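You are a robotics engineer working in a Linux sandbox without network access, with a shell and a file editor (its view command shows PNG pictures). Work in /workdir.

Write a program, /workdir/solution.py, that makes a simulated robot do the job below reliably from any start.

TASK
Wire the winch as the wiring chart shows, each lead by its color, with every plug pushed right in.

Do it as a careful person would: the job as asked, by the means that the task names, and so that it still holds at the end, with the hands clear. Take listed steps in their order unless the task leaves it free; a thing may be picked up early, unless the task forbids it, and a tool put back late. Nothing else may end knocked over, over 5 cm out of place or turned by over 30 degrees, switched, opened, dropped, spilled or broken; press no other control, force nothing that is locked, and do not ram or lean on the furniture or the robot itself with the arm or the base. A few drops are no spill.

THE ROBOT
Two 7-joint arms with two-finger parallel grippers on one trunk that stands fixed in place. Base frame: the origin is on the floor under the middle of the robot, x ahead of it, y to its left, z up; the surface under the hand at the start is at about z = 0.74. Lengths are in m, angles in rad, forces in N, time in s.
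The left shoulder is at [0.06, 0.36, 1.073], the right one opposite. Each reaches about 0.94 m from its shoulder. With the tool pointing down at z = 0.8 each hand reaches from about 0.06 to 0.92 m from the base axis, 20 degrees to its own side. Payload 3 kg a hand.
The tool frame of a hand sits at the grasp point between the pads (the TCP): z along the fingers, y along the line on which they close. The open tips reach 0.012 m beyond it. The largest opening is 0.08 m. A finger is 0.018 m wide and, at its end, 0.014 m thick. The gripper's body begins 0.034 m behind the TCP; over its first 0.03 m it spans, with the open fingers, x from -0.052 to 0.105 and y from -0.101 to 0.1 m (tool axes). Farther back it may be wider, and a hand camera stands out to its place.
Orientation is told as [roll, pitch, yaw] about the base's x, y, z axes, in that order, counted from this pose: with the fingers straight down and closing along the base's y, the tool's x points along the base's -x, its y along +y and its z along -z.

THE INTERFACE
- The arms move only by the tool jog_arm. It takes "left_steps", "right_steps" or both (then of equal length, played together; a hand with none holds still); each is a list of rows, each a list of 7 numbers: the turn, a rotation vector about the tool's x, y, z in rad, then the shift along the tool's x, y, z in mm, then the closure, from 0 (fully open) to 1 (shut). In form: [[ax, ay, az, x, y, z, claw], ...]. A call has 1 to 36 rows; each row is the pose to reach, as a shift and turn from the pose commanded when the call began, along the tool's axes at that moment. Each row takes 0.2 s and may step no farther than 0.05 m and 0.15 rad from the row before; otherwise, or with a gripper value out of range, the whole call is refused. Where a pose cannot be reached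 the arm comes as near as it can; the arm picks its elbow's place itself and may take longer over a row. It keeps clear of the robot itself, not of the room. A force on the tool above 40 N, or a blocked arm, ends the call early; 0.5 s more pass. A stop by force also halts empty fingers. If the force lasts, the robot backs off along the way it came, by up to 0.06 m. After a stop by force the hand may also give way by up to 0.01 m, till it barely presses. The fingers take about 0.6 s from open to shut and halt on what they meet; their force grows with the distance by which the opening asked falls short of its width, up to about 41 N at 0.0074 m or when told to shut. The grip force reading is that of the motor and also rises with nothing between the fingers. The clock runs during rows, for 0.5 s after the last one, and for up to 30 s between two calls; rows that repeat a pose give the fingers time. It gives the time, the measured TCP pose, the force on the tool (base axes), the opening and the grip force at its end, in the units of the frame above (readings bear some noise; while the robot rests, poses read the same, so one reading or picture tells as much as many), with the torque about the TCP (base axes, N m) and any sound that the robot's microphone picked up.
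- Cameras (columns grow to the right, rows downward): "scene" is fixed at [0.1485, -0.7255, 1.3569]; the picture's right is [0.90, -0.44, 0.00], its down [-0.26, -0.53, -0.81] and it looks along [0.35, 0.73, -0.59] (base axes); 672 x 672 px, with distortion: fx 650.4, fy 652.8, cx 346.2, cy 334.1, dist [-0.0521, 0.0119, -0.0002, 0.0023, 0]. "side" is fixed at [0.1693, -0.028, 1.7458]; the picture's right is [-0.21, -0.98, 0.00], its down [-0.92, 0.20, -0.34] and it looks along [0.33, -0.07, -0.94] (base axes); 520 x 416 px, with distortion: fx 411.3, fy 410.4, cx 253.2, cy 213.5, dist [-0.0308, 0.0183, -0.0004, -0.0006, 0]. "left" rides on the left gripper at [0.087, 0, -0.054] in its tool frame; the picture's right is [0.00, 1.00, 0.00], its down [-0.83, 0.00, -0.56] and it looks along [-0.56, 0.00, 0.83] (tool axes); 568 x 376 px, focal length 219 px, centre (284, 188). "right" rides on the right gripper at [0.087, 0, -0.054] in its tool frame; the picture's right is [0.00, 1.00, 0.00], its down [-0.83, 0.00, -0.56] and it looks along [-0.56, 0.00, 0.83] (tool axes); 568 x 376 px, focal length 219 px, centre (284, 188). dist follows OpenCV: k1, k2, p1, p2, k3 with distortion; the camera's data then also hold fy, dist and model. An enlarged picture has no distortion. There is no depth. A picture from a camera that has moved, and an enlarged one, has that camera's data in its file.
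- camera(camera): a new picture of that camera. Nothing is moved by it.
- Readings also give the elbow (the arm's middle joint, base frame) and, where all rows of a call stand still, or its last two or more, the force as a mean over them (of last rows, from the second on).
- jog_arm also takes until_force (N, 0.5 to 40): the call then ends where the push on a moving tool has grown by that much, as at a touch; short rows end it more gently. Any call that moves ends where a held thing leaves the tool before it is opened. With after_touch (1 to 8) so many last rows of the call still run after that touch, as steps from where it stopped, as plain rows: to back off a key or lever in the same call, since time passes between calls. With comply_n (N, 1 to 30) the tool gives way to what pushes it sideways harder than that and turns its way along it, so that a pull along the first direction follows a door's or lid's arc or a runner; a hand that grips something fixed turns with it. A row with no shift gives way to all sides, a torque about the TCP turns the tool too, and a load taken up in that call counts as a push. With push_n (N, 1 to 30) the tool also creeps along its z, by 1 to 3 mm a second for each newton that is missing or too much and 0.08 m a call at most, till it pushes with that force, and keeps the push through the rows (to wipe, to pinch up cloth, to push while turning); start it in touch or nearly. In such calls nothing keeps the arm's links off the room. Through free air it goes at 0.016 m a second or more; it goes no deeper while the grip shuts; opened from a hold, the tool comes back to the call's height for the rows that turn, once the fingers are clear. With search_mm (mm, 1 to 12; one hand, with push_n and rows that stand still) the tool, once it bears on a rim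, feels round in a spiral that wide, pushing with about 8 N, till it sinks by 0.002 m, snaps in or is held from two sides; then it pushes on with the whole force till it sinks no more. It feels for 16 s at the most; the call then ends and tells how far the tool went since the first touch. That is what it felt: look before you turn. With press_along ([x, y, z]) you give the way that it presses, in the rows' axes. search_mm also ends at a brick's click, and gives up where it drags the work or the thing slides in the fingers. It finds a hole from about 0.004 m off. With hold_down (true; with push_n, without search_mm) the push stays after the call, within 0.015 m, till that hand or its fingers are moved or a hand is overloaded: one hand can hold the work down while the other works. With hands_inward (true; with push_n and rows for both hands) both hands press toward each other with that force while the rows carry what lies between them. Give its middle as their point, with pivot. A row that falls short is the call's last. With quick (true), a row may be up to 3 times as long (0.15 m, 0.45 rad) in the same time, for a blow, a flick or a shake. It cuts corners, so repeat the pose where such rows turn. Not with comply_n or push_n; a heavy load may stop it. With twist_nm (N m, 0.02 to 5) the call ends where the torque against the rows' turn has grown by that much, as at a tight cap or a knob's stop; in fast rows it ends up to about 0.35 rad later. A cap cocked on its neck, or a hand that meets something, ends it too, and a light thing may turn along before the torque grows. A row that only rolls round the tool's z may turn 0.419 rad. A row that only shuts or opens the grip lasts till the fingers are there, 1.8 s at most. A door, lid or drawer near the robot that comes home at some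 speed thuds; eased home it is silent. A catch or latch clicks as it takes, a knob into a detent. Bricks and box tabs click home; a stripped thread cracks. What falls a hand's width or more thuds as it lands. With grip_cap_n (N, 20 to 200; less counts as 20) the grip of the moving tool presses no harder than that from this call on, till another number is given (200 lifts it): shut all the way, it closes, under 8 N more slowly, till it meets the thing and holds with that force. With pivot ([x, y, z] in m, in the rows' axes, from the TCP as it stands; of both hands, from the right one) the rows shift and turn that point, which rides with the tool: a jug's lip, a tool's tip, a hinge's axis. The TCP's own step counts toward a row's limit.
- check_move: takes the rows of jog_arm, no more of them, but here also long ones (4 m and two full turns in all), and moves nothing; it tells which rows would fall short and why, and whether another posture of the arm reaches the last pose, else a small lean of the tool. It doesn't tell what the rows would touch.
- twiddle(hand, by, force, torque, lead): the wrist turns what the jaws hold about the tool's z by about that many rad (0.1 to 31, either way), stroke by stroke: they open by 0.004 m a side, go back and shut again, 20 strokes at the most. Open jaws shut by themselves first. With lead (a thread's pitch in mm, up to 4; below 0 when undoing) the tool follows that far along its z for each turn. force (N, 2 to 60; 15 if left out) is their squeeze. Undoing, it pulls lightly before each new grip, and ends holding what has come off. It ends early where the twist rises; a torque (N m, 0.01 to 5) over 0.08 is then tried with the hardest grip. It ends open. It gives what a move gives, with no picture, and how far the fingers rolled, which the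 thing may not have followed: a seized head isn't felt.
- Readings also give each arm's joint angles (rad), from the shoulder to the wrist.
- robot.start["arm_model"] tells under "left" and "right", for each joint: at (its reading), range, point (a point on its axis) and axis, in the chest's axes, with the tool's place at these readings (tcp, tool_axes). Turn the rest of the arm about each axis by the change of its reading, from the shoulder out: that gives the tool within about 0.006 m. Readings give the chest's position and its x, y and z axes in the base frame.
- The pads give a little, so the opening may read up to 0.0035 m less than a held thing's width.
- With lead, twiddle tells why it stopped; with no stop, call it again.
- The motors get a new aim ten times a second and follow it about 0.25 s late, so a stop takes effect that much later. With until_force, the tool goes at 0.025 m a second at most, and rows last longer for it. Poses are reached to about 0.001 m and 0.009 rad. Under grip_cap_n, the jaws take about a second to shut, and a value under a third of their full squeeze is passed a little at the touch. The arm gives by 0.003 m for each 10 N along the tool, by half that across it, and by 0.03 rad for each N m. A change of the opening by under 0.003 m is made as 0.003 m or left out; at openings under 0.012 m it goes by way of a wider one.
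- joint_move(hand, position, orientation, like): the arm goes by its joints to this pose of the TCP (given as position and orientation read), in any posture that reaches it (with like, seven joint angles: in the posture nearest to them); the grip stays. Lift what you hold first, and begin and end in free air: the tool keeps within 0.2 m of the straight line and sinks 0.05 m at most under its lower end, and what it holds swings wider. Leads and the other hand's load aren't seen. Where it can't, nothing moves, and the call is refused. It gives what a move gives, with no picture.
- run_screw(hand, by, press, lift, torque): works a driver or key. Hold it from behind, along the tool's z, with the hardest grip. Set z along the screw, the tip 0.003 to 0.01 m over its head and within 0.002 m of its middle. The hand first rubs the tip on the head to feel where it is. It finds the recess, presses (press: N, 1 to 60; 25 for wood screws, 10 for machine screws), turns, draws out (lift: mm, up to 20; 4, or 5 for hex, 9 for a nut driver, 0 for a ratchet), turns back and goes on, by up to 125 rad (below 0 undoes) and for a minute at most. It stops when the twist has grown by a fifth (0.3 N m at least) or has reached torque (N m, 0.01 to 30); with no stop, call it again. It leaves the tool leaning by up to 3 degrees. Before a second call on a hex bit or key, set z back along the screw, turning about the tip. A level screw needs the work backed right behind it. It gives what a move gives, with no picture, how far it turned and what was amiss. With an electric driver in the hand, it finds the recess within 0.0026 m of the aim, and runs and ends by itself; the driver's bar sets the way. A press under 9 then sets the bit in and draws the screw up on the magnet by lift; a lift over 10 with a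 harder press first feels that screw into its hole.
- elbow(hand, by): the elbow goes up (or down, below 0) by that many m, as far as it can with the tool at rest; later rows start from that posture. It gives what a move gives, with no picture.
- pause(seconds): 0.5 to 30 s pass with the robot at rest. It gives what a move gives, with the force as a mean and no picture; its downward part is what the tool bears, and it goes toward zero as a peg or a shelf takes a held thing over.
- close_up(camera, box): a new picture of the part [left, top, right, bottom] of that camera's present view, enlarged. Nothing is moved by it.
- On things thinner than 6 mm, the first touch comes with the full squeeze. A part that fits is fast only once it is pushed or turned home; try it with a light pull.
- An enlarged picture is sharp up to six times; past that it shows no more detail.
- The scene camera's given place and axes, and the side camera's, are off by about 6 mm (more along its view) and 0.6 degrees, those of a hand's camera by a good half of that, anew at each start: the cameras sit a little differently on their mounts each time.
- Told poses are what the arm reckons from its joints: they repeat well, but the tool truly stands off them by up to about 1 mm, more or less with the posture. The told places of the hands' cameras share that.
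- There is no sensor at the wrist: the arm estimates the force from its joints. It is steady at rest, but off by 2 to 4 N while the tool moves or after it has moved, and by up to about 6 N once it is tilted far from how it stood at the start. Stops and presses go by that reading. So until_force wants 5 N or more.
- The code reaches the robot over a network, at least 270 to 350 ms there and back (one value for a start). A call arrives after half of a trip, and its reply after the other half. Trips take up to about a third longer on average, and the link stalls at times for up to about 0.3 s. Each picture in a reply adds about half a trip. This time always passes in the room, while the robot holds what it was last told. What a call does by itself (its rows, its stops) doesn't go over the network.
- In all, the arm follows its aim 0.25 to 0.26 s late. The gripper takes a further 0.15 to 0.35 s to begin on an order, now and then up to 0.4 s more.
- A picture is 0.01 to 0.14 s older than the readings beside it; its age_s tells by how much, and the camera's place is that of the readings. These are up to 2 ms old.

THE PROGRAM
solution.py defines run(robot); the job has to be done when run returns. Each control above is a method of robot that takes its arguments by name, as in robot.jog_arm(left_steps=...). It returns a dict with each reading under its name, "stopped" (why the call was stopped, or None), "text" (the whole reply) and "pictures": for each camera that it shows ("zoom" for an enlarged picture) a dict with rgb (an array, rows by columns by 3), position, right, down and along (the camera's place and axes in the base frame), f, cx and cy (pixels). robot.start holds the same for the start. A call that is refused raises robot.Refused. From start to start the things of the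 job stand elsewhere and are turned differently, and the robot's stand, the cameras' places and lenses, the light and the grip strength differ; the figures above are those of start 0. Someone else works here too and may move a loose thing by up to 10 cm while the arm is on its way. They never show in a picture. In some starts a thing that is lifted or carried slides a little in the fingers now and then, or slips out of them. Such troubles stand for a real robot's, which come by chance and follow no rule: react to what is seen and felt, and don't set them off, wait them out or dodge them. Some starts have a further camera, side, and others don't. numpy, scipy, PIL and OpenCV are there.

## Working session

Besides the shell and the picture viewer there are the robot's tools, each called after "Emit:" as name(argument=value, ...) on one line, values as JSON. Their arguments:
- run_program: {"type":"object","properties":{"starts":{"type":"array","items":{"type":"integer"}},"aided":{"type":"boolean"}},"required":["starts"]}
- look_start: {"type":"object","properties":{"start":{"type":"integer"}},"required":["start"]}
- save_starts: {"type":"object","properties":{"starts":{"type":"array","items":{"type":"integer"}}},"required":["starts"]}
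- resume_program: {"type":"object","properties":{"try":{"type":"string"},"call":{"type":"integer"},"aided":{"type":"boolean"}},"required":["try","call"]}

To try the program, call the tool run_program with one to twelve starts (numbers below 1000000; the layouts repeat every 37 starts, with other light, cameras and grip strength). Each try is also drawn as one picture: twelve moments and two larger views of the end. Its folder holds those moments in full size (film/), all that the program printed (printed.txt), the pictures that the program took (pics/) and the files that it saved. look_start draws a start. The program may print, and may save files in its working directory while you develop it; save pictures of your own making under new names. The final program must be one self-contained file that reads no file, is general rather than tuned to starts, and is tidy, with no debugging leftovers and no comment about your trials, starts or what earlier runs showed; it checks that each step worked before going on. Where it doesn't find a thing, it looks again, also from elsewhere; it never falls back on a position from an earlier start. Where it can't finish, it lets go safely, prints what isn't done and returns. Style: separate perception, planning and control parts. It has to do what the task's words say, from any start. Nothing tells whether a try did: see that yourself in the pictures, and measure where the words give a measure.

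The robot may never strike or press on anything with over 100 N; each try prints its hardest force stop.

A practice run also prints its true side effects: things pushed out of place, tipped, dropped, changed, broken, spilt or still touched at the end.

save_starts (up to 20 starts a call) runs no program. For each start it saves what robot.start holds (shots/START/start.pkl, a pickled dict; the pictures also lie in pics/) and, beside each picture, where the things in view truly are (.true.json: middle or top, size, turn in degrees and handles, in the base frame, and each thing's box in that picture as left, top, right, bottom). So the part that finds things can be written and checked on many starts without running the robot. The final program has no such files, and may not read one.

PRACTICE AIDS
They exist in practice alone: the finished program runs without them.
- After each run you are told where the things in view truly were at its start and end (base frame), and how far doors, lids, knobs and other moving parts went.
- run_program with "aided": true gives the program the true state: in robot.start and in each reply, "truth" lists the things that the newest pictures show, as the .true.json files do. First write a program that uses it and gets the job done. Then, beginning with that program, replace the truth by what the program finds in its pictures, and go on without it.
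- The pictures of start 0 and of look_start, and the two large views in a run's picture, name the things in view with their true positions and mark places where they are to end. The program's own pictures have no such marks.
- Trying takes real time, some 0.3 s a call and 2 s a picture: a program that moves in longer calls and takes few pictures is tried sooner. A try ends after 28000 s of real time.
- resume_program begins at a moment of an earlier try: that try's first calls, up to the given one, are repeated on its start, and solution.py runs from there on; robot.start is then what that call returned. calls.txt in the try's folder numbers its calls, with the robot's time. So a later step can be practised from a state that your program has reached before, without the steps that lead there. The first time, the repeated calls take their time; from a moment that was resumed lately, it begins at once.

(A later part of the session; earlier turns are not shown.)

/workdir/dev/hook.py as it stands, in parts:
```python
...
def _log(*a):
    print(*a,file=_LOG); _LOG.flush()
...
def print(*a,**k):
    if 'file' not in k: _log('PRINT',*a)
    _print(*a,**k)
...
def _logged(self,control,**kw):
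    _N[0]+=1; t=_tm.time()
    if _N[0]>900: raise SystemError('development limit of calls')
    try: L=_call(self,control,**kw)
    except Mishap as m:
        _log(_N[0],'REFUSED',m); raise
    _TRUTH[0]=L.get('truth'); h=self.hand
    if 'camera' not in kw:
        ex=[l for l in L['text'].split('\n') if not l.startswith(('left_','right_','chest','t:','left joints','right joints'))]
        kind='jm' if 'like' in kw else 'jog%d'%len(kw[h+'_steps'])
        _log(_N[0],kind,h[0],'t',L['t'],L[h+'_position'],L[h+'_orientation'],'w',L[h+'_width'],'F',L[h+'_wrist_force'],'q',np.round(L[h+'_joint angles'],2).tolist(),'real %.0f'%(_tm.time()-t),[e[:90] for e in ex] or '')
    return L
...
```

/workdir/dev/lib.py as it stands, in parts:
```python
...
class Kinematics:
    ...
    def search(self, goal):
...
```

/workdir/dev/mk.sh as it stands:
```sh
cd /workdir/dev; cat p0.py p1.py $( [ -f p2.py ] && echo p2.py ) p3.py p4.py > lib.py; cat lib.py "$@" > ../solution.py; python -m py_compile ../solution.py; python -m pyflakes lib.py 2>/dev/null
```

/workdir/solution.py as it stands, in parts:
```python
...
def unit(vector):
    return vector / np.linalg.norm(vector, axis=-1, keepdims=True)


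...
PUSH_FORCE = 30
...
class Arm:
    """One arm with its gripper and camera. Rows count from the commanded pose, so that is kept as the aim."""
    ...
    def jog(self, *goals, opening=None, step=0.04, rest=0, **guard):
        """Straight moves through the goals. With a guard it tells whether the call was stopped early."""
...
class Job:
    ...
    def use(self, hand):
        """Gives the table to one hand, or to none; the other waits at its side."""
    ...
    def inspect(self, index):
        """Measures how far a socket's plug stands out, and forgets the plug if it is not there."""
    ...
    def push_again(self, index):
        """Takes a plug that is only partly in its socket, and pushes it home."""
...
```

Emit:
run_program(starts=[758928,313412,903045,438400,840813,900754,794232,646344,38879,568239,944493,305652])

```text
start 758928: the program ran to its end; ended at 582 s after 275 calls; force stops 0; side effects: none; picture: runs/031_start758928/film.png
truly, at the start (base frame, m): green winch lead middle [0.526, 0.138, 0.743]; green bullet plug middle [0.642, 0.107, 0.747], turned -121.0 degrees; green bullet plug middle [0.609, 0.052, 0.747], turned -121.0 degrees; red winch lead middle [0.474, -0.173, 0.746]; red bullet plug middle [0.578, -0.23, 0.748], turned -133.0 degrees; red bullet plug middle [0.543, -0.27, 0.747], turned -130.0 degrees; black winch lead middle [0.513, -0.127, 0.744]; black bullet plug middle [0.584, -0.031, 0.747], turned -53.0 degrees; black bullet plug middle [0.623, -0.081, 0.747], turned -52.0 degrees; yellow winch lead middle [0.447, 0.226, 0.743]; yellow bullet plug middle [0.559, 0.267, 0.747], turned -85.0 degrees; yellow bullet plug middle [0.564, 0.203, 0.747], turned -85.0 degrees; blue winch lead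 middle [0.567, 0.219, 0.751]; blue bullet plug middle [0.683, 0.242, 0.747], turned -96.0 degrees; blue bullet plug middle [0.677, 0.178, 0.747], turned -96.0 degrees
truly, at the end (base frame, m): green winch lead middle [0.645, 0.272, 0.764]; green bullet plug middle [0.734, 0.395, 0.782], turned -90.0 degrees; green bullet plug middle [0.734, 0.14, 0.782], turned -90.0 degrees; red winch lead middle [0.645, 0.178, 0.763]; red bullet plug middle [0.734, 0.05, 0.782], turned -91.0 degrees; red bullet plug middle [0.734, 0.293, 0.782], turned -90.0 degrees; black winch lead middle [0.653, 0.186, 0.772]; black bullet plug middle [0.734, 0.095, 0.782], turned -91.0 degrees; black bullet plug middle [0.734, 0.237, 0.782], turned -90.0 degrees; yellow winch lead middle [0.622, -0.088, 0.764]; yellow bullet plug middle [0.734, -0.04, 0.782], turned -90.0 degrees; yellow bullet plug middle [0.734, -0.139, 0.782], turned -90.0 degrees; blue winch lead middle [0.635, -0.088, 0.778]; blue bullet plug middle [0.734, -0.191, 0.782], turned -91.0 degrees; blue bullet plug middle [0.734, 0.005, 0.782], turned -90.0 degrees
All plugs are home.

start 313412: the program ran to its end; ended at 725 s after 330 calls; force stops 0; side effects: none; picture: runs/031_start313412/film.png
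truly, at the start (base frame, m): green winch lead middle [0.578, -0.05, 0.745]; green bullet plug middle [0.659, 0.04, 0.747], turned -56.0 degrees; green bullet plug middle [0.687, -0.009, 0.748], turned -55.0 degrees; red winch lead middle [0.588, -0.274, 0.744]; red bullet plug middle [0.697, -0.223, 0.747], turned -80.0 degrees; red bullet plug middle [0.707, -0.286, 0.747], turned -80.0 degrees; black winch lead middle [0.614, -0.102, 0.745]; black bullet plug middle [0.732, -0.081, 0.747], turned -94.0 degrees; black bullet plug middle [0.726, -0.142, 0.747], turned -94.0 degrees; yellow winch lead middle [0.588, 0.241, 0.744]; yellow bullet plug middle [0.698, 0.289, 0.747], turned -81.0 degrees; yellow bullet plug middle [0.707, 0.226, 0.747], turned -82.0 degrees; blue winch lead middle [0.53, 0.123, 0.745]; blue bullet plug middle [0.642, 0.135, 0.748], turned 105.0 degrees; blue bullet plug middle [0.631, 0.09, 0.751], turned 63.0 degrees
truly, at the end (base frame, m): green winch lead middle [0.695, 0.22, 0.765]; green bullet plug middle [0.784, 0.345, 0.782], turned -90.0 degrees; green bullet plug middle [0.784, 0.09, 0.782], turned -90.0 degrees; red winch lead middle [0.694, 0.127, 0.764]; red bullet plug middle [0.784, 0.0, 0.782], turned -91.0 degrees; red bullet plug middle [0.784, 0.243, 0.782], turned -90.0 degrees; black winch lead middle [0.706, 0.138, 0.77]; black bullet plug middle [0.784, 0.045, 0.782], turned -91.0 degrees; black bullet plug middle [0.784, 0.187, 0.782], turned -90.0 degrees; yellow winch lead middle [0.672, -0.138, 0.764]; yellow bullet plug middle [0.784, -0.09, 0.782], turned -90.0 degrees; yellow bullet plug middle [0.784, -0.189, 0.782], turned -90.0 degrees; blue winch lead middle [0.687, -0.136, 0.774]; blue bullet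 plug middle [0.784, -0.045, 0.782], turned 90.0 degrees; blue bullet plug middle [0.784, -0.241, 0.782], turned 90.0 degrees
Trying again: stopped in row 4 (right hand): the held thing left the tool.
All plugs are home.

start 903045: the program ran to its end; ended at 669 s after 302 calls; force stops 1, the hardest at 40 N; side effects: none; picture: runs/031_start903045/film.png
truly, at the start (base frame, m): green winch lead middle [0.576, 0.035, 0.743]; green bullet plug middle [0.683, 0.103, 0.747], turned -70.0 degrees; green bullet plug middle [0.68, 0.059, 0.747], turned -58.0 degrees; red winch lead middle [0.615, -0.129, 0.744]; red bullet plug middle [0.73, -0.163, 0.747], turned -122.0 degrees; red bullet plug middle [0.695, -0.217, 0.747], turned -122.0 degrees; black winch lead middle [0.592, -0.039, 0.745]; black bullet plug middle [0.711, -0.035, 0.747], turned -102.0 degrees; black bullet plug middle [0.701, -0.077, 0.747], turned -95.0 degrees; yellow winch lead middle [0.56, 0.334, 0.744]; yellow bullet plug middle [0.654, 0.408, 0.747], turned -67.0 degrees; yellow bullet plug middle [0.679, 0.349, 0.747], turned -67.0 degrees; blue winch lead middle [0.609, 0.155, 0.744]; blue bullet plug middle [0.713, 0.215, 0.747], turned -75.0 degrees; blue bullet plug middle [0.729, 0.153, 0.747], turned -75.0 degrees
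truly, at the end (base frame, m): green winch lead middle [0.695, 0.321, 0.764]; green bullet plug middle [0.784, 0.445, 0.782], turned -90.0 degrees; green bullet plug middle [0.784, 0.19, 0.782], turned -90.0 degrees; red winch lead middle [0.695, 0.228, 0.763]; red bullet plug middle [0.784, 0.1, 0.782], turned -91.0 degrees; red bullet plug middle [0.784, 0.343, 0.782], turned -90.0 degrees; black winch lead middle [0.704, 0.237, 0.771]; black bullet plug middle [0.784, 0.145, 0.782], turned -91.0 degrees; black bullet plug middle [0.784, 0.287, 0.782], turned -90.0 degrees; yellow winch lead middle [0.672, -0.037, 0.763]; yellow bullet plug middle [0.784, 0.01, 0.782], turned -90.0 degrees; yellow bullet plug middle [0.784, -0.089, 0.782], turned -90.0 degrees; blue winch lead middle [0.688, -0.035, 0.771]; blue bullet plug middle [0.784, -0.141, 0.782], turned -91.0 degrees; blue bullet plug middle [0.784, 0.055, 0.782], turned -90.0 degrees
All plugs are home.

start 438400: the program ran to its end; ended at 625 s after 290 calls; force stops 0; side effects: none; picture: runs/031_start438400/film.png
truly, at the start (base frame, m): green winch lead middle [0.466, -0.024, 0.743]; green bullet plug middle [0.579, 0.016, 0.747], turned -86.0 degrees; green bullet plug middle [0.583, -0.048, 0.747], turned -86.0 degrees; red winch lead middle [0.548, -0.33, 0.744]; red bullet plug middle [0.666, -0.352, 0.747], turned -116.0 degrees; red bullet plug middle [0.638, -0.409, 0.747], turned -116.0 degrees; black winch lead middle [0.447, -0.18, 0.744]; black bullet plug middle [0.558, -0.137, 0.747], turned -85.0 degrees; black bullet plug middle [0.564, -0.2, 0.747], turned -85.0 degrees; yellow winch lead middle [0.407, 0.219, 0.744]; yellow bullet plug middle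 [0.52, 0.258, 0.747], turned -86.0 degrees; yellow bullet plug middle [0.524, 0.194, 0.747], turned -86.0 degrees; blue winch lead middle [0.516, 0.134, 0.744]; blue bullet plug middle [0.635, 0.147, 0.747], turned -100.0 degrees; blue bullet plug middle [0.624, 0.083, 0.747], turned -100.0 degrees
truly, at the end (base frame, m): green winch lead middle [0.595, 0.17, 0.764]; green bullet plug middle [0.684, 0.295, 0.782], turned -90.0 degrees; green bullet plug middle [0.684, 0.04, 0.782], turned -90.0 degrees; red winch lead middle [0.595, 0.075, 0.766]; red bullet plug middle [0.684, -0.05, 0.782], turned -91.0 degrees; red bullet plug middle [0.684, 0.193, 0.782], turned -90.0 degrees; black winch lead middle [0.606, 0.09, 0.768]; black bullet plug middle [0.684, -0.005, 0.782], turned -91.0 degrees; black bullet plug middle [0.684, 0.137, 0.782], turned -90.0 degrees; yellow winch lead middle [0.572, -0.188, 0.763]; yellow bullet plug middle [0.684, -0.14, 0.782], turned -90.0 degrees; yellow bullet plug middle [0.684, -0.239, 0.782], turned -90.0 degrees; blue winch lead middle [0.588, -0.185, 0.772]; blue bullet plug middle [0.684, -0.291, 0.782], turned -91.0 degrees; blue bullet plug middle [0.684, -0.095, 0.782], turned -90.0 degrees
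All plugs are home.

start 840813: the program ran to its end; ended at 744 s after 353 calls; force stops 0; side effects: none; picture: runs/031_start840813/film.png
truly, at the start (base frame, m): green winch lead middle [0.508, 0.054, 0.743]; green bullet plug middle [0.627, 0.067, 0.747], turned -99.0 degrees; green bullet plug middle [0.617, 0.004, 0.747], turned -99.0 degrees; red winch lead middle [0.533, -0.211, 0.744]; red bullet plug middle [0.65, -0.237, 0.747], turned -118.0 degrees; red bullet plug middle [0.62, -0.293, 0.747], turned -118.0 degrees; black winch lead middle [0.419, -0.084, 0.744]; black bullet plug middle [0.534, -0.05, 0.747], turned -89.0 degrees; black bullet plug middle [0.534, -0.114, 0.747], turned -89.0 degrees; yellow winch lead middle [0.422, 0.367, 0.744]; yellow bullet plug middle [0.536, 0.331, 0.747], turned -122.0 degrees; yellow bullet plug middle [0.508, 0.289, 0.747], turned -116.0 degrees; blue winch lead middle [0.516, 0.225, 0.744]; blue bullet plug middle [0.634, 0.25, 0.747], turned -93.0 degrees; blue bullet plug middle [0.628, 0.186, 0.747], turned -94.0 degrees
truly, at the end (base frame, m): green winch lead middle [0.597, 0.274, 0.764]; green bullet plug middle [0.684, 0.395, 0.782], turned -90.0 degrees; green bullet plug middle [0.684, 0.14, 0.782], turned -90.0 degrees; red winch lead middle [0.596, 0.179, 0.764]; red bullet plug middle [0.684, 0.05, 0.782], turned -91.0 degrees; red bullet plug middle [0.684, 0.293, 0.782], turned -90.0 degrees; black winch lead middle [0.602, 0.188, 0.771]; black bullet plug middle [0.683, 0.095, 0.782], turned -90.0 degrees; black bullet plug middle [0.684, 0.237, 0.782], turned -90.0 degrees; yellow winch lead middle [0.571, -0.088, 0.764]; yellow bullet plug middle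 [0.684, -0.04, 0.782], turned -90.0 degrees; yellow bullet plug middle [0.684, -0.139, 0.782], turned -90.0 degrees; blue winch lead middle [0.592, -0.084, 0.773]; blue bullet plug middle [0.684, -0.191, 0.782], turned -90.0 degrees; blue bullet plug middle [0.684, 0.005, 0.782], turned -90.0 degrees
All plugs are home.

start 900754: the program ran to its end; ended at 642 s after 303 calls; force stops 0; side effects: none; picture: runs/031_start900754/film.png
truly, at the start (base frame, m): green winch lead middle [0.514, 0.079, 0.743]; green bullet plug middle [0.634, 0.073, 0.747], turned -108.0 degrees; green bullet plug middle [0.614, 0.012, 0.747], turned -108.0 degrees; red winch lead middle [0.524, -0.194, 0.744]; red bullet plug middle [0.642, -0.218, 0.747], turned -117.0 degrees; red bullet plug middle [0.613, -0.275, 0.747], turned -117.0 degrees; black winch lead middle [0.492, -0.07, 0.744]; black bullet plug middle [0.606, -0.034, 0.747], turned -88.0 degrees; black bullet plug middle [0.608, -0.098, 0.747], turned -88.0 degrees; yellow winch lead middle [0.508, 0.261, 0.748]; yellow bullet plug middle [0.559, 0.366, 0.747], turned -42.0 degrees; yellow bullet plug middle [0.598, 0.338, 0.748], turned -36.0 degrees; blue winch lead middle [0.519, 0.222, 0.744]; blue bullet plug middle [0.633, 0.258, 0.747], turned -88.0 degrees; blue bullet plug middle [0.635, 0.194, 0.747], turned -88.0 degrees
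truly, at the end (base frame, m): green winch lead middle [0.595, 0.272, 0.765]; green bullet plug middle [0.684, 0.395, 0.782], turned -90.0 degrees; green bullet plug middle [0.684, 0.14, 0.782], turned -90.0 degrees; red winch lead middle [0.594, 0.178, 0.764]; red bullet plug middle [0.684, 0.05, 0.782], turned -91.0 degrees; red bullet plug middle [0.684, 0.293, 0.782], turned -90.0 degrees; black winch lead middle [0.603, 0.187, 0.772]; black bullet plug middle [0.684, 0.095, 0.782], turned -91.0 degrees; black bullet plug middle [0.684, 0.237, 0.782], turned -90.0 degrees; yellow winch lead middle [0.572, -0.088, 0.763]; yellow bullet plug middle [0.684, -0.04, 0.782], turned -90.0 degrees; yellow bullet plug middle [0.684, -0.139, 0.782], turned -90.0 degrees; blue winch lead middle [0.589, -0.085, 0.772]; blue bullet plug middle [0.684, -0.191, 0.782], turned -91.0 degrees; blue bullet plug middle [0.684, 0.005, 0.782], turned -90.0 degrees
All plugs are home.

start 794232: the program ran to its end; ended at 679 s after 307 calls; force stops 0; side effects: none; picture: runs/031_start794232/film.png
truly, at the start (base frame, m): green winch lead middle [0.607, -0.029, 0.743]; green bullet plug middle [0.705, 0.04, 0.747], turned -71.0 degrees; green bullet plug middle [0.727, -0.021, 0.747], turned -71.0 degrees; red winch lead middle [0.583, -0.276, 0.744]; red bullet plug middle [0.702, -0.28, 0.747], turned -108.0 degrees; red bullet plug middle [0.683, -0.341, 0.747], turned -108.0 degrees; black winch lead middle [0.517, -0.124, 0.744]; black bullet plug middle [0.632, -0.092, 0.747], turned -90.0 degrees; black bullet plug middle [0.632, -0.156, 0.747], turned -90.0 degrees; yellow winch lead middle [0.525, 0.351, 0.744]; yellow bullet plug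 middle [0.645, 0.345, 0.747], turned -109.0 degrees; yellow bullet plug middle [0.624, 0.284, 0.747], turned -109.0 degrees; blue winch lead middle [0.598, 0.14, 0.744]; blue bullet plug middle [0.687, 0.22, 0.747], turned -64.0 degrees; blue bullet plug middle [0.716, 0.163, 0.747], turned -64.0 degrees
truly, at the end (base frame, m): green winch lead middle [0.695, 0.221, 0.764]; green bullet plug middle [0.784, 0.345, 0.782], turned -90.0 degrees; green bullet plug middle [0.784, 0.09, 0.782], turned -90.0 degrees; red winch lead middle [0.695, 0.128, 0.763]; red bullet plug middle [0.784, 0.0, 0.782], turned -91.0 degrees; red bullet plug middle [0.784, 0.243, 0.782], turned -89.0 degrees; black winch lead middle [0.705, 0.138, 0.77]; black bullet plug middle [0.784, 0.045, 0.782], turned -91.0 degrees; black bullet plug middle [0.784, 0.187, 0.782], turned -90.0 degrees; yellow winch lead middle [0.672, -0.138, 0.763]; yellow bullet plug middle [0.784, -0.09, 0.782], turned -90.0 degrees; yellow bullet plug middle [0.784, -0.189, 0.782], turned -90.0 degrees; blue winch lead middle [0.689, -0.135, 0.772]; blue bullet plug middle [0.784, -0.241, 0.782], turned -91.0 degrees; blue bullet plug middle [0.784, -0.045, 0.782], turned -90.0 degrees
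All plugs are home.

start 646344: the program ran to its end; ended at 697 s after 323 calls; force stops 0; side effects: none; picture: runs/031_start646344/film.png
truly, at the start (base frame, m): green winch lead middle [0.482, -0.03, 0.743]; green bullet plug middle [0.601, -0.046, 0.747], turned -113.0 degrees; green bullet plug middle [0.575, -0.105, 0.747], turned -113.0 degrees; red winch lead middle [0.576, -0.359, 0.744]; red bullet plug middle [0.695, -0.376, 0.747], turned -114.0 degrees; red bullet plug middle [0.67, -0.434, 0.747], turned -114.0 degrees; black winch lead middle [0.476, -0.214, 0.744]; black bullet plug middle [0.596, -0.206, 0.747], turned -102.0 degrees; black bullet plug middle [0.582, -0.268, 0.747], turned -102.0 degrees; yellow winch lead middle [0.478, 0.318, 0.744]; yellow bullet plug middle [0.591, 0.278, 0.747], turned -125.0 degrees; yellow bullet plug middle [0.554, 0.226, 0.747], turned -125.0 degrees; blue winch lead middle [0.456, 0.139, 0.744]; blue bullet plug middle [0.565, 0.09, 0.747], turned -130.0 degrees; blue bullet plug middle [0.524, 0.041, 0.747], turned -130.0 degrees
truly, at the end (base frame, m): green winch lead middle [0.594, 0.171, 0.765]; green bullet plug middle [0.684, 0.295, 0.782], turned -90.0 degrees; green bullet plug middle [0.684, 0.04, 0.782], turned -90.0 degrees; red winch lead middle [0.594, 0.077, 0.764]; red bullet plug middle [0.684, -0.05, 0.782], turned -91.0 degrees; red bullet plug middle [0.684, 0.193, 0.782], turned -90.0 degrees; black winch lead middle [0.604, 0.087, 0.77]; black bullet plug middle [0.684, -0.005, 0.782], turned -91.0 degrees; black bullet plug middle [0.684, 0.137, 0.782], turned -90.0 degrees; yellow winch lead middle [0.572, -0.189, 0.762]; yellow bullet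 plug middle [0.684, -0.14, 0.782], turned -90.0 degrees; yellow bullet plug middle [0.684, -0.239, 0.782], turned -90.0 degrees; blue winch lead middle [0.588, -0.186, 0.771]; blue bullet plug middle [0.684, -0.291, 0.782], turned -91.0 degrees; blue bullet plug middle [0.684, -0.095, 0.782], turned -90.0 degrees
All plugs are home.

start 38879: the program ran to its end; ended at 646 s after 303 calls; force stops 1, the hardest at 40 N; side effects: none; picture: runs/031_start38879/film.png
truly, at the start (base frame, m): green winch lead middle [0.443, 0.097, 0.743]; green bullet plug middle [0.566, 0.077, 0.747], turned -129.0 degrees; green bullet plug middle [0.525, 0.027, 0.747], turned -129.0 degrees; red winch lead middle [0.393, -0.262, 0.744]; red bullet plug middle [0.511, -0.239, 0.747], turned -95.0 degrees; red bullet plug middle [0.506, -0.302, 0.747], turned -95.0 degrees; black winch lead middle [0.493, -0.144, 0.744]; black bullet plug middle [0.571, -0.054, 0.747], turned -57.0 degrees; black bullet plug middle [0.606, -0.107, 0.747], turned -57.0 degrees; yellow winch lead middle [0.395, 0.395, 0.744]; yellow bullet plug middle [0.514, 0.405, 0.747], turned -101.0 degrees; yellow bullet plug middle [0.502, 0.342, 0.747], turned -101.0 degrees; blue winch lead middle [0.388, 0.165, 0.744]; blue bullet plug middle [0.493, 0.221, 0.747], turned -78.0 degrees; blue bullet plug middle [0.507, 0.158, 0.747], turned -78.0 degrees
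truly, at the end (base frame, m): green winch lead middle [0.545, 0.27, 0.765]; green bullet plug middle [0.634, 0.395, 0.782], turned -90.0 degrees; green bullet plug middle [0.634, 0.14, 0.782], turned -90.0 degrees; red winch lead middle [0.544, 0.178, 0.763]; red bullet plug middle [0.634, 0.05, 0.782], turned -91.0 degrees; red bullet plug middle [0.634, 0.293, 0.782], turned -89.0 degrees; black winch lead middle [0.551, 0.186, 0.771]; black bullet plug middle [0.634, 0.095, 0.782], turned -91.0 degrees; black bullet plug middle [0.634, 0.237, 0.782], turned -90.0 degrees; yellow winch lead middle [0.522, -0.089, 0.762]; yellow bullet plug middle [0.634, -0.04, 0.782], turned -90.0 degrees; yellow bullet plug middle [0.634, -0.139, 0.782], turned -90.0 degrees; blue winch lead middle [0.538, -0.086, 0.771]; blue bullet plug middle [0.634, -0.191, 0.782], turned -90.0 degrees; blue bullet plug middle [0.634, 0.005, 0.782], turned -90.0 degrees
All plugs are home.

start 568239: the program ran to its end; ended at 698 s after 309 calls; force stops 0; side effects: none; picture: runs/031_start568239/film.png
truly, at the start (base frame, m): green winch lead middle [0.592, -0.002, 0.743]; green bullet plug middle [0.687, 0.071, 0.747], turned -68.0 degrees; green bullet plug middle [0.711, 0.012, 0.747], turned -68.0 degrees; red winch lead middle [0.581, -0.244, 0.744]; red bullet plug middle [0.699, -0.227, 0.747], turned -98.0 degrees; red bullet plug middle [0.691, -0.29, 0.747], turned -98.0 degrees; black winch lead middle [0.584, -0.1, 0.744]; black bullet plug middle [0.704, -0.09, 0.747], turned -101.0 degrees; black bullet plug middle [0.692, -0.153, 0.747], turned -101.0 degrees; yellow winch lead middle [0.568, 0.235, 0.744]; yellow bullet plug middle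 [0.654, 0.318, 0.747], turned -62.0 degrees; yellow bullet plug middle [0.684, 0.262, 0.747], turned -62.0 degrees; blue winch lead middle [0.558, 0.125, 0.744]; blue bullet plug middle [0.661, 0.185, 0.747], turned -75.0 degrees; blue bullet plug middle [0.678, 0.123, 0.747], turned -75.0 degrees
truly, at the end (base frame, m): green winch lead middle [0.695, 0.22, 0.764]; green bullet plug middle [0.784, 0.345, 0.782], turned -90.0 degrees; green bullet plug middle [0.784, 0.09, 0.782], turned -90.0 degrees; red winch lead middle [0.693, 0.126, 0.764]; red bullet plug middle [0.784, 0.0, 0.782], turned -91.0 degrees; red bullet plug middle [0.784, 0.243, 0.782], turned -90.0 degrees; black winch lead middle [0.704, 0.137, 0.77]; black bullet plug middle [0.784, 0.045, 0.782], turned -91.0 degrees; black bullet plug middle [0.784, 0.187, 0.782], turned -89.0 degrees; yellow winch lead middle [0.671, -0.137, 0.768]; yellow bullet plug middle [0.784, -0.09, 0.782], turned -90.0 degrees; yellow bullet plug middle [0.784, -0.189, 0.782], turned -90.0 degrees; blue winch lead middle [0.691, -0.127, 0.768]; blue bullet plug middle [0.784, -0.241, 0.782], turned -90.0 degrees; blue bullet plug middle [0.784, -0.045, 0.782], turned -90.0 degrees
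All plugs are home.

start 944493: the program ran to its end; ended at 651 s after 300 calls; force stops 0; side effects: none; picture: runs/031_start944493/film.png
truly, at the start (base frame, m): green winch lead middle [0.483, 0.086, 0.743]; green bullet plug middle [0.596, 0.068, 0.747], turned -116.0 degrees; green bullet plug middle [0.582, 0.013, 0.747], turned -114.0 degrees; red winch lead middle [0.415, -0.281, 0.744]; red bullet plug middle [0.521, -0.226, 0.747], turned -79.0 degrees; red bullet plug middle [0.534, -0.289, 0.747], turned -79.0 degrees; black winch lead middle [0.508, -0.13, 0.744]; black bullet plug middle [0.609, -0.066, 0.747], turned -73.0 degrees; black bullet plug middle [0.627, -0.127, 0.747], turned -73.0 degrees; yellow winch lead middle [0.472, 0.37, 0.744]; yellow bullet plug middle [0.59, 0.353, 0.747], turned -114.0 degrees; yellow bullet plug middle [0.565, 0.295, 0.747], turned -114.0 degrees; blue winch lead middle [0.498, 0.183, 0.744]; blue bullet plug middle [0.619, 0.187, 0.747], turned -102.0 degrees; blue bullet plug middle [0.603, 0.132, 0.747], turned -101.0 degrees
truly, at the end (base frame, m): green winch lead middle [0.595, 0.222, 0.765]; green bullet plug middle [0.684, 0.345, 0.782], turned -90.0 degrees; green bullet plug middle [0.684, 0.09, 0.782], turned -90.0 degrees; red winch lead middle [0.594, 0.128, 0.764]; red bullet plug middle [0.684, 0.0, 0.782], turned -91.0 degrees; red bullet plug middle [0.684, 0.243, 0.782], turned -89.0 degrees; black winch lead middle [0.603, 0.136, 0.772]; black bullet plug middle [0.684, 0.045, 0.782], turned -91.0 degrees; black bullet plug middle [0.684, 0.187, 0.782], turned -90.0 degrees; yellow winch lead middle [0.572, -0.138, 0.762]; yellow bullet plug middle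 [0.684, -0.09, 0.782], turned -90.0 degrees; yellow bullet plug middle [0.684, -0.189, 0.782], turned -90.0 degrees; blue winch lead middle [0.588, -0.136, 0.771]; blue bullet plug middle [0.684, -0.241, 0.782], turned -90.0 degrees; blue bullet plug middle [0.684, -0.045, 0.782], turned -90.0 degrees
All plugs are home.

start 305652: the program ran to its end; ended at 662 s after 306 calls; force stops 0; side effects: none; picture: runs/031_start305652/film.png
truly, at the start (base frame, m): green winch lead middle [0.507, -0.013, 0.743]; green bullet plug middle [0.619, 0.031, 0.747], turned -84.0 degrees; green bullet plug middle [0.625, -0.032, 0.747], turned -85.0 degrees; red winch lead middle [0.525, -0.347, 0.744]; red bullet plug middle [0.619, -0.273, 0.747], turned -68.0 degrees; red bullet plug middle [0.643, -0.332, 0.747], turned -67.0 degrees; black winch lead middle [0.492, -0.087, 0.746]; black bullet plug middle [0.61, -0.105, 0.747], turned -113.0 degrees; black bullet plug middle [0.588, -0.158, 0.747], turned -112.0 degrees; yellow winch lead middle [0.477, 0.387, 0.744]; yellow bullet plug middle [0.59, 0.347, 0.747], turned -125.0 degrees; yellow bullet plug middle [0.553, 0.294, 0.747], turned -125.0 degrees; blue winch lead middle [0.45, 0.192, 0.744]; blue bullet plug middle [0.566, 0.22, 0.747], turned -92.0 degrees; blue bullet plug middle [0.564, 0.156, 0.747], turned -92.0 degrees
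truly, at the end (base frame, m): green winch lead middle [0.595, 0.272, 0.765]; green bullet plug middle [0.684, 0.395, 0.782], turned -90.0 degrees; green bullet plug middle [0.684, 0.14, 0.782], turned -90.0 degrees; red winch lead middle [0.595, 0.178, 0.764]; red bullet plug middle [0.684, 0.05, 0.782], turned -91.0 degrees; red bullet plug middle [0.684, 0.293, 0.782], turned -90.0 degrees; black winch lead middle [0.604, 0.188, 0.771]; black bullet plug middle [0.684, 0.095, 0.782], turned -91.0 degrees; black bullet plug middle [0.684, 0.237, 0.782], turned -90.0 degrees; yellow winch lead middle [0.572, -0.088, 0.762]; yellow bullet plug middle [0.684, -0.04, 0.782], turned -90.0 degrees; yellow bullet plug middle [0.684, -0.139, 0.782], turned -90.0 degrees; blue winch lead middle [0.589, -0.085, 0.772]; blue bullet plug middle [0.684, -0.191, 0.782], turned -91.0 degrees; blue bullet plug middle [0.684, 0.005, 0.782], turned -90.0 degrees
All plugs are home.
```

```bash
cd /workdir/runs; head -c 600 ../shots/181/pics/*left.true.json; echo; cat 031_start903045/printed.txt; awk '{d=$2-p; p=$2; printf "%s:%s:%.1f ", $1, substr($4,1,3), d}' 031_start840813/calls.txt | fold -w 220 | sed -n 5,22p
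```

```text
{"time_s": 0.0, "things": [{"name": "green winch lead", "centre": [0.533, -0.028, 0.744], "corners": [[0.598, 0.032, 0.747], [0.477, -0.018, 0.742], [0.49, -0.077, 0.742], [0.619, -0.028, 0.749]], "top_z": 0.75, "box": [86, 107, 178, 194]}, {"name": "green bullet plug", "centre": [0.63, 0.044, 0.747], "size": [0.015, 0.015, 0.072], "yaw": -69.0, "tilt": 90, "foot_top_z": [0.74, 0.755], "box": [175, 182, 201, 213]}, {"name": "green bullet plug", "centre": [0.651, -0.016, 0.748], "size": [0.015, 0.015, 0.072], "yaw": -69.0, "tilt": 87, "foot_top_z": [0.738, 0.757], "box": [145, 192, 173, 221]}, 
All plugs are home.
4 82:jog:1.7 83:joi:2.7 84:joi:2.1 85:joi:1.4 86:clo:0.4 87:jog:1.8 88:jog:6.1 89:jog:1.6 90:jog:1.7 91:clo:0.4 92:joi:2.1 93:cam:0.3 94:joi:2.9 95:clo:0.3 96:jog:3.7 97:jog:4.1 98:jog:1.5 99:jog:1.6 100:joi:1.7 101:joi:
1.4 102:clo:0.4 103:jog:2.2 104:jog:6.3 105:jog:1.6 106:jog:1.4 107:clo:0.4 108:joi:1.8 109:cam:0.3 110:joi:3.4 111:joi:2.1 112:clo:0.4 113:jog:3.9 114:jog:4.1 115:jog:1.4 116:jog:1.7 117:joi:2.2 118:joi:1.7 119:joi:1.4 
120:clo:0.4 121:jog:2.1 122:jog:5.5 123:jog:1.6 124:jog:1.5 125:clo:0.4 126:joi:2.3 127:joi:2.3 128:cam:0.3 129:joi:5.1 130:joi:3.0 131:joi:2.4 132:joi:2.5 133:clo:0.4 134:jog:4.0 135:jog:4.4 136:jog:1.2 137:jog:1.8 138:
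joi:1.6 139:joi:1.6 140:joi:1.4 141:clo:0.4 142:jog:2.0 143:jog:17.8 144:jog:2.8 145:clo:0.4 146:jog:2.8 147:jog:5.6 148:jog:1.6 149:jog:1.5 150:clo:0.3 151:joi:2.6 152:cam:0.4 153:joi:5.0 154:joi:2.5 155:joi:3.1 156:clo
:0.3 157:jog:3.9 158:jog:4.0 159:jog:1.5 160:jog:1.7 161:joi:2.0 162:joi:1.8 163:joi:1.4 164:clo:0.3 165:jog:2.1 166:jog:6.3 167:jog:1.6 168:jog:1.5 169:clo:0.3 170:joi:2.8 171:cam:0.3 172:joi:13.7 173:clo:0.3 174:jog:4.
4 175:jog:4.1 176:jog:1.5 177:jog:1.7 178:joi:2.0 179:joi:1.7 180:joi:2.1 181:joi:2.2 182:joi:2.9 183:joi:1.7 184:joi:1.5 185:jog:3.5 186:jog:1.7 187:jog:1.4 188:joi:1.8 189:cam:0.4 190:joi:4.9 191:joi:2.9 192:joi:3.0 19
3:clo:0.4 194:jog:4.0 195:jog:4.2 196:jog:1.5 197:jog:1.7 198:joi:1.8 199:jog:3.5 200:jog:1.4 201:jog:1.4 202:joi:2.1 203:cam:0.4 204:joi:3.4 205:joi:1.6 206:cam:0.4 207:joi:3.3 208:clo:0.3 209:jog:3.9 210:jog:4.0 211:jo
g:1.5 212:jog:1.6 213:joi:1.8 214:joi:1.7 215:joi:2.6 216:joi:2.2 217:joi:2.6 218:joi:1.5 219:joi:1.5 220:joi:2.2 221:joi:1.5 222:clo:0.3 223:jog:2.0 224:jog:4.8 225:jog:1.5 226:jog:1.4 227:clo:0.3 228:joi:2.8 229:cam:0.
3 230:joi:5.2 231:joi:2.9 232:joi:2.7 233:joi:2.8 234:clo:0.3 235:jog:4.2 236:jog:4.3 237:jog:1.5 238:jog:1.6 239:joi:1.7 240:joi:1.7 241:joi:1.4 242:clo:0.5 243:jog:2.1 244:jog:6.1 245:jog:1.4 246:jog:1.5 247:clo:0.4 24
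8:joi:1.5 249:jog:1.6 250:jog:2.5 251:jog:1.4 252:jog:2.8 253:jog:1.6 254:jog:1.4 255:clo:0.4 256:joi:3.0 257:cam:0.3 258:joi:3.7 259:clo:0.4 260:jog:4.1 261:jog:4.2 262:jog:1.6 263:jog:1.6 264:joi:2.8 265:joi:1.3 266:cl
o:0.4 267:jog:2.1 268:jog:3.4 269:jog:3.0 270:clo:0.4 271:jog:2.1 272:jog:8.0 273:jog:1.7 274:jog:1.5 275:clo:0.4 276:joi:1.5 277:jog:1.7 278:jog:2.5 279:jog:1.4 280:jog:2.7 281:jog:2.3 282:jog:1.8 283:clo:0.3 284:joi:2.
8 285:cam:0.3 286:joi:4.7 287:clo:0.3 288:jog:4.1 289:jog:4.1 290:jog:1.5 291:jog:1.6 292:joi:1.7 293:joi:1.6 294:joi:1.4 295:clo:0.3 296:jog:2.1 297:jog:6.9 298:jog:1.6 299:jog:1.5 300:clo:0.3 301:joi:2.6 302:clo:0.3 30
3:joi:2.3 304:clo:0.5 305:joi:1.6 306:clo:0.5 307:joi:2.5 308:clo:0.4 309:joi:3.1 310:clo:0.3 311:joi:3.2 312:clo:0.4 313:joi:3.0 314:clo:0.3 315:joi:2.1 316:jog:1.7 317:jog:2.5 318:jog:1.4 319:jog:2.9 320:jog:2.0 321:jo
g:1.6 322:clo:0.4 323:joi:2.4 324:clo:0.3 325:joi:4.1 326:joi:3.2 327:joi:2.7 328:clo:0.4 329:joi:2.5 330:clo:0.3 331:joi:3.1 332:clo:0.4 333:joi:3.2 334:clo:0.3 335:joi:1.9 336:clo:0.4 337:joi:1.9 338:clo:0.3 339:joi:2.
3 340:clo:0.4 341:joi:2.5 342:clo:0.3 343:joi:2.4 344:clo:0.3 345:joi:2.0 346:clo:0.3 347:joi:2.1 348:clo:0.4 349:joi:3.1 350:clo:0.4 351:jog:2.3 352:jog:1.0 353:joi:3.8 
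```

```bash
cd /workdir/runs; python - <<'E'
import re
for r in ('029_start116','029_start119','027_start116','025_start115'):
    L=open(r+'/log.txt').read().split('\n'); out={}; last=None; pushed=False
    for l in L:
        m=re.match(r'(\d+) (jm|jog\d+) ([lr]) t \S+ \[(.*?)\].* F \[(.*?)\]',l)
        if m:
            last=(m[3],float(m[4].split(',')[1]))
            if 'snap' in l: pushed='S'
            elif m[2] in('jog9','jog10','jog11','jog12','jog13','jog14','jog15') and float(m[4].split(',')[2])>0.78 and 'since' not in l: pushed='R'
        m=re.search(r'seating_gap \S+ (\S+)',l)
        if m and m[1]!='None':
            k=min([-0.141,-0.089,0.01,0.055,0.1,0.145,0.19,0.287,0.343,0.445],key=lambda y:abs(y-last[1]-(0.1 if '115' in r else 0)))
            out.setdefault(k,[]).append(f"{pushed or ''}{last[0]}{1000*float(m[1]):+.1f}"); pushed=False
    print(r)
    for k in sorted(out): print('  ',k,' '.join(out[k]))
E
```

```text
029_start116
   -0.141 Sr+2.3 Rr+2.7 l+0.2
   -0.089 Sr+2.2 Rr+2.9 l+1.2
   0.01 Sl-0.0 Rr+1.6 l-0.3
   0.055 Sr+1.5 Rr+1.4 l-0.5
   0.1 Sl+0.6 r+2.0 l+0.1
   0.145 Sl-0.5 Rl-0.8 l-0.4
   0.19 Sl-0.8 Rl-0.9 l-1.0
   0.287 Sl-1.4 Rl-1.4 l-1.3
   0.343 Sl-1.8 Rl-1.7 l-1.7
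   0.445 Sl-2.1 Rl-2.2 l-2.3
029_start119
   -0.141 Sr+1.0 Rr+0.9 l+1.3
   -0.089 Sr+0.9 Rr+0.9 l+1.1
   0.01 Sl+0.6 Rr+0.5 l+0.8
   0.055 Sr+0.4 Rr+0.7 l+0.6
   0.1 Sl+0.6 r+0.6 l+0.9
   0.145 Sl+0.4 Rl+0.6 l+0.2
   0.19 Sl+0.4 Rl+0.4 l-1.3
   0.287 Sl+0.0 Rl+0.4 l+0.3
   0.343 Sl-0.4 Rl-0.4 l-0.6
   0.445 Sl-0.0 Rl+0.0 l-0.1
027_start116
   -0.141 Sr+2.7 Rr+2.4 r+2.6 l+0.7
   -0.089 Sr+2.0 r+2.1 l+0.3
   0.01 Sl+0.1 r+1.8 l+0.5
   0.055 Sr+1.7 r+1.7 l-0.3
   0.1 Sr+0.7 Rr+2.3 l+1.2
   0.145 Sl-0.2 Rl-0.2 l-0.2
   0.19 Sl-0.4 Rl-0.8 l-0.4
   0.287 Sl-1.1 Rl-1.0 l-0.8
   0.343 Sl-1.3 Rl-1.3 l-1.6
   0.445 Sl-2.3 Rl-1.7 l-1.8
025_start115
   -0.141 Sr-0.2 r-0.4
   -0.089 Sr-0.5 r-0.7
   0.01 Sl-0.4 r-0.1
   0.055 Sr-0.4 r-0.4
   0.1 Sr-0.4 r-0.4
   0.145 Sr+0.0 r-0.3
   0.19 Sl-0.9 l-1.2
   0.287 Sl-0.7 r-0.2
   0.343 Sl-1.1 r-0.2
   0.445 Sl-0.7 l-0.3
```

```bash
cd /workdir/dev && cat > repush2.py <<'E'


# test hook: compares two ways to push a seated plug again
_work=Job.work
def _work2(self):
    _work(self)
    def steady(arm,shift): arm.jog(rest=14,push_n=PUSH_FORCE,press_along=(unit(shift)@arm.aim.axes).tolist())
    shove=Arm.shove
    for name,f in (('shove',shove),('steady',steady),('shove',shove),('steady',steady)):
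        Arm.shove=f
        for index in range(10):
            self.use('left' if index<4 else 'right')
            self.inspect(index); a=self.gaps[index]; self.gaps[index]=0.003
            self.push_again(index); self.inspect(index)
            s=self.row.sockets[index]
            tr=[q['centre'][0] for q in (_TRUTH[0] or []) if 'plug' in q['name'] and abs(q['centre'][1]-s[1])<0.01]
            _log('RE',name,index,self.active,'%.1f -> %.1f'%(1000*a,1000*self.gaps[index]),tr)
Job.work=_work2
E
sh mk.sh hook.py repush2.py; sed -i 's/_N\[0\]>900/_N[0]>1200/' ../solution.py
```

```text
(no output)
```

Emit:
run_program(starts=[116,840813], aided=true)

```text
start 116: the program ran to its end; ended at 942 s after 458 calls; force stops 1, the hardest at 40 N; side effects: none; picture: runs/032_start116/film.png
truly, at the start (base frame, m): green winch lead middle [0.574, 0.101, 0.743]; green bullet plug middle [0.682, 0.152, 0.747], turned -80.0 degrees; green bullet plug middle [0.693, 0.089, 0.747], turned -81.0 degrees; red winch lead middle [0.544, -0.201, 0.744]; red bullet plug middle [0.645, -0.136, 0.747], turned -73.0 degrees; red bullet plug middle [0.664, -0.198, 0.747], turned -73.0 degrees; black winch lead middle [0.562, 0.04, 0.746]; black bullet plug middle [0.666, -0.014, 0.747], turned -131.0 degrees; black bullet plug middle [0.639, -0.048, 0.747], turned -125.0 degrees; yellow winch lead middle [0.52, 0.418, 0.744]; yellow bullet plug middle [0.638, 0.437, 0.747], turned -97.0 degrees; yellow bullet plug middle [0.63, 0.373, 0.747], turned -97.0 degrees; blue winch lead middle [0.597, 0.283, 0.744]; blue bullet plug middle [0.716, 0.278, 0.747], turned -108.0 degrees; blue bullet plug middle [0.696, 0.217, 0.747], turned -108.0 degrees
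truly, at the end (base frame, m): green winch lead middle [0.696, 0.322, 0.765]; green bullet plug middle [0.784, 0.445, 0.782], turned -90.0 degrees; green bullet plug middle [0.784, 0.19, 0.782], turned -90.0 degrees; red winch lead middle [0.696, 0.229, 0.764]; red bullet plug middle [0.784, 0.1, 0.782], turned -91.0 degrees; red bullet plug middle [0.784, 0.343, 0.782], turned -89.0 degrees; black winch lead middle [0.705, 0.238, 0.771]; black bullet plug middle [0.784, 0.145, 0.782], turned -90.0 degrees; black bullet plug middle [0.784, 0.287, 0.782], turned -90.0 degrees; yellow winch lead middle [0.672, -0.038, 0.762]; yellow bullet plug middle [0.784, 0.01, 0.782], turned -90.0 degrees; yellow bullet plug middle [0.784, -0.089, 0.782], turned -90.0 degrees; blue winch lead middle [0.692, -0.035, 0.772]; blue bullet plug middle [0.784, -0.141, 0.782], turned -91.0 degrees; blue bullet plug middle [0.784, 0.055, 0.782], turned -90.0 degrees
Trying again: stopped in row 4 (left hand): the held thing left the tool.
Trying again: stopped in row 4 (left hand): the held thing left the tool.
Trying again: stopped in row 4 (left hand): the held thing left the tool.
Stopping: the left hand fell short.
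All plugs are home.

start 840813: the program ran to its end; ended at 917 s after 458 calls; force stops 0; side effects: none; picture: runs/032_start840813/film.png
truly, at the start (base frame, m): green winch lead middle [0.508, 0.054, 0.743]; green bullet plug middle [0.627, 0.067, 0.747], turned -99.0 degrees; green bullet plug middle [0.617, 0.004, 0.747], turned -99.0 degrees; red winch lead middle [0.533, -0.211, 0.744]; red bullet plug middle [0.65, -0.237, 0.747], turned -118.0 degrees; red bullet plug middle [0.62, -0.293, 0.747], turned -118.0 degrees; black winch lead middle [0.419, -0.084, 0.744]; black bullet plug middle [0.534, -0.05, 0.747], turned -89.0 degrees; black bullet plug middle [0.534, -0.114, 0.747], turned -89.0 degrees; yellow winch lead middle [0.422, 0.367, 0.744]; yellow bullet plug middle [0.536, 0.331, 0.747], turned -122.0 degrees; yellow bullet plug middle [0.508, 0.289, 0.747], turned -116.0 degrees; blue winch lead middle [0.516, 0.225, 0.744]; blue bullet plug middle [0.634, 0.25, 0.747], turned -93.0 degrees; blue bullet plug middle [0.628, 0.186, 0.747], turned -94.0 degrees
truly, at the end (base frame, m): green winch lead middle [0.595, 0.271, 0.765]; green bullet plug middle [0.684, 0.395, 0.782], turned -90.0 degrees; green bullet plug middle [0.684, 0.14, 0.782], turned -90.0 degrees; red winch lead middle [0.594, 0.177, 0.764]; red bullet plug middle [0.684, 0.05, 0.782], turned -91.0 degrees; red bullet plug middle [0.684, 0.293, 0.782], turned -90.0 degrees; black winch lead middle [0.605, 0.188, 0.77]; black bullet plug middle [0.684, 0.095, 0.782], turned -91.0 degrees; black bullet plug middle [0.684, 0.237, 0.782], turned -90.0 degrees; yellow winch lead middle [0.572, -0.089, 0.762]; yellow bullet plug middle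 [0.684, -0.04, 0.782], turned -90.0 degrees; yellow bullet plug middle [0.684, -0.139, 0.782], turned -90.0 degrees; blue winch lead middle [0.59, -0.085, 0.772]; blue bullet plug middle [0.684, -0.191, 0.782], turned -90.0 degrees; blue bullet plug middle [0.684, 0.005, 0.782], turned -90.0 degrees
Stopping: the left hand fell short.
All plugs are home.
```

```bash
cd /workdir/dev; cp final_a.txt ../solution.py; for r in 032_start116 032_start840813; do grep "^RE\|PRINT" ../runs/$r/log.txt; grep -v "look\|scan_table\|plan_transfer" ../runs/$r/log.txt | grep -B8 "PRINT Stopping" | sed -e 's/ q \[[^]]*\]//' -e 's/real [0-9]*//' -e "s/'stops so far: \([0-9]*\), the hardest at \([0-9]*\) N'/S\1/" | cut -c1-260; done
```

```text
PRINT Trying again: stopped in row 4 (left hand): the held thing left the tool.
PRINT Trying again: stopped in row 4 (left hand): the held thing left the tool.
PRINT Trying again: stopped in row 4 (left hand): the held thing left the tool.
RE shove 0 left -1.9 -> -1.9 [0.784]
RE shove 1 left -1.8 -> -2.1 [0.784]
RE shove 2 left -0.9 -> -0.8 [0.784]
RE shove 3 left -0.3 -> -0.4 [0.784]
RE shove 4 left 1.0 -> 0.1 [0.784]
RE shove 5 right 1.3 -> 1.5 [0.784]
RE shove 6 right 1.6 -> 1.4 [0.784]
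RE shove 7 right 1.6 -> 1.9 [0.784]
RE shove 8 right 2.0 -> 2.2 [0.784]
RE shove 9 right 2.3 -> 2.4 [0.784]
PRINT Stopping: the left hand fell short.
PRINT All plugs are home.
    seating_gap 0.2s -0.0017915702897689457  TRUE [([0.784, 0.445, 0.782], 0.0, 90), ([0.784, 0.19, 0.782], 0.0, 90)]
449 jm l t 923.1 [0.6946, 0.448, 0.8503] [0.002, 0.502, -3.134] w 0.0278 F [0.6, 2.4, 0.3]  [S1]
450 jog4 l t 924.7 [0.7496, 0.4477, 0.822] [0.002, 0.502, -3.134] w 0.0278 F [-0.5, 2.7, 1.9]  [S1]
451 jog8 l t 927.2 [0.7649, 0.4484, 0.7871] [0.002, 0.502, -3.134] w 0.0278 F [-0.7, 3.2, 1.6]  [S1]
452 jog1 l t 928.6 [0.7649, 0.4454, 0.7872] [0.004, 0.502, -3.142] w 0.0138 F [-1.3, -1.4, 2.2]  [S1]
453 jog15 l t 932.5 [0.7669, 0.4452, 0.7871] [0.003, 0.489, -3.14] w 0.0138 F [-27.5, -0.9, 3.3]  [S1]
454 jog2 l t 935.0 [0.7668, 0.4451, 0.7871] [0.004, 0.491, -3.138] w 0.0278 F [-1.2, 2.7, 1.7]  [S1]
455 jog3 l t 936.6 [0.7019, 0.4506, 0.8497] [-0.002, 0.509, -3.129] w 0.0278 F [-0.2, 1.5, 1.2]  [S1]
PRINT Stopping: the left hand fell short.
RE shove 0 left 0.1 -> 0.0 [0.684]
RE shove 1 left 0.3 -> 0.6 [0.684]
RE shove 2 left 0.8 -> 1.0 [0.684]
RE shove 3 left 1.3 -> 1.2 [0.684]
RE shove 4 right 3.1 -> 2.7 [0.684]
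RE shove 5 right 2.0 -> 2.0 [0.684]
RE shove 6 right 2.0 -> 2.1 [0.684]
RE shove 7 right 1.8 -> 2.0 [0.684]
RE shove 8 right 2.8 -> 2.5 [0.684]
RE shove 9 right 2.7 -> 2.9 [0.684]
PRINT Stopping: the left hand fell short.
PRINT All plugs are home.
    seating_gap 0.2s 4.0270707590331074e-05  TRUE [([0.684, 0.395, 0.782], 0.0, 90), ([0.684, 0.14, 0.782], 0.0, 90)]
449 jm l t 898.4 [0.5955, 0.3965, 0.8502] [0.003, 0.501, -3.138] w 0.0284 F [-2.7, -0.9, -0.9]  
450 jog4 l t 900.1 [0.65, 0.3964, 0.8216] [0.002, 0.501, -3.138] w 0.0284 F [-1.5, -1.9, -1.0]  
451 jog8 l t 902.5 [0.6656, 0.3967, 0.7875] [0.003, 0.501, -3.138] w 0.0284 F [-0.4, -2.0, -1.3]  
452 jog1 l t 904.0 [0.6649, 0.3957, 0.7868] [0.003, 0.503, -3.14] w 0.0141 F [-1.3, -3.6, -1.5]  
453 jog15 l t 907.8 [0.6654, 0.3952, 0.7868] [0.004, 0.492, -3.138] w 0.0139 F [-29.7, -0.7, 0.8]  
454 jog2 l t 910.4 [0.6654, 0.3952, 0.7868] [0.004, 0.492, -3.138] w 0.0279 F [-0.4, -1.3, -0.7]  
455 jog3 l t 911.9 [0.6038, 0.3972, 0.85] [-0.001, 0.511, -3.138] w 0.0279 F [-1.1, -2.5, -1.7]  
PRINT Stopping: the left hand fell short.
```

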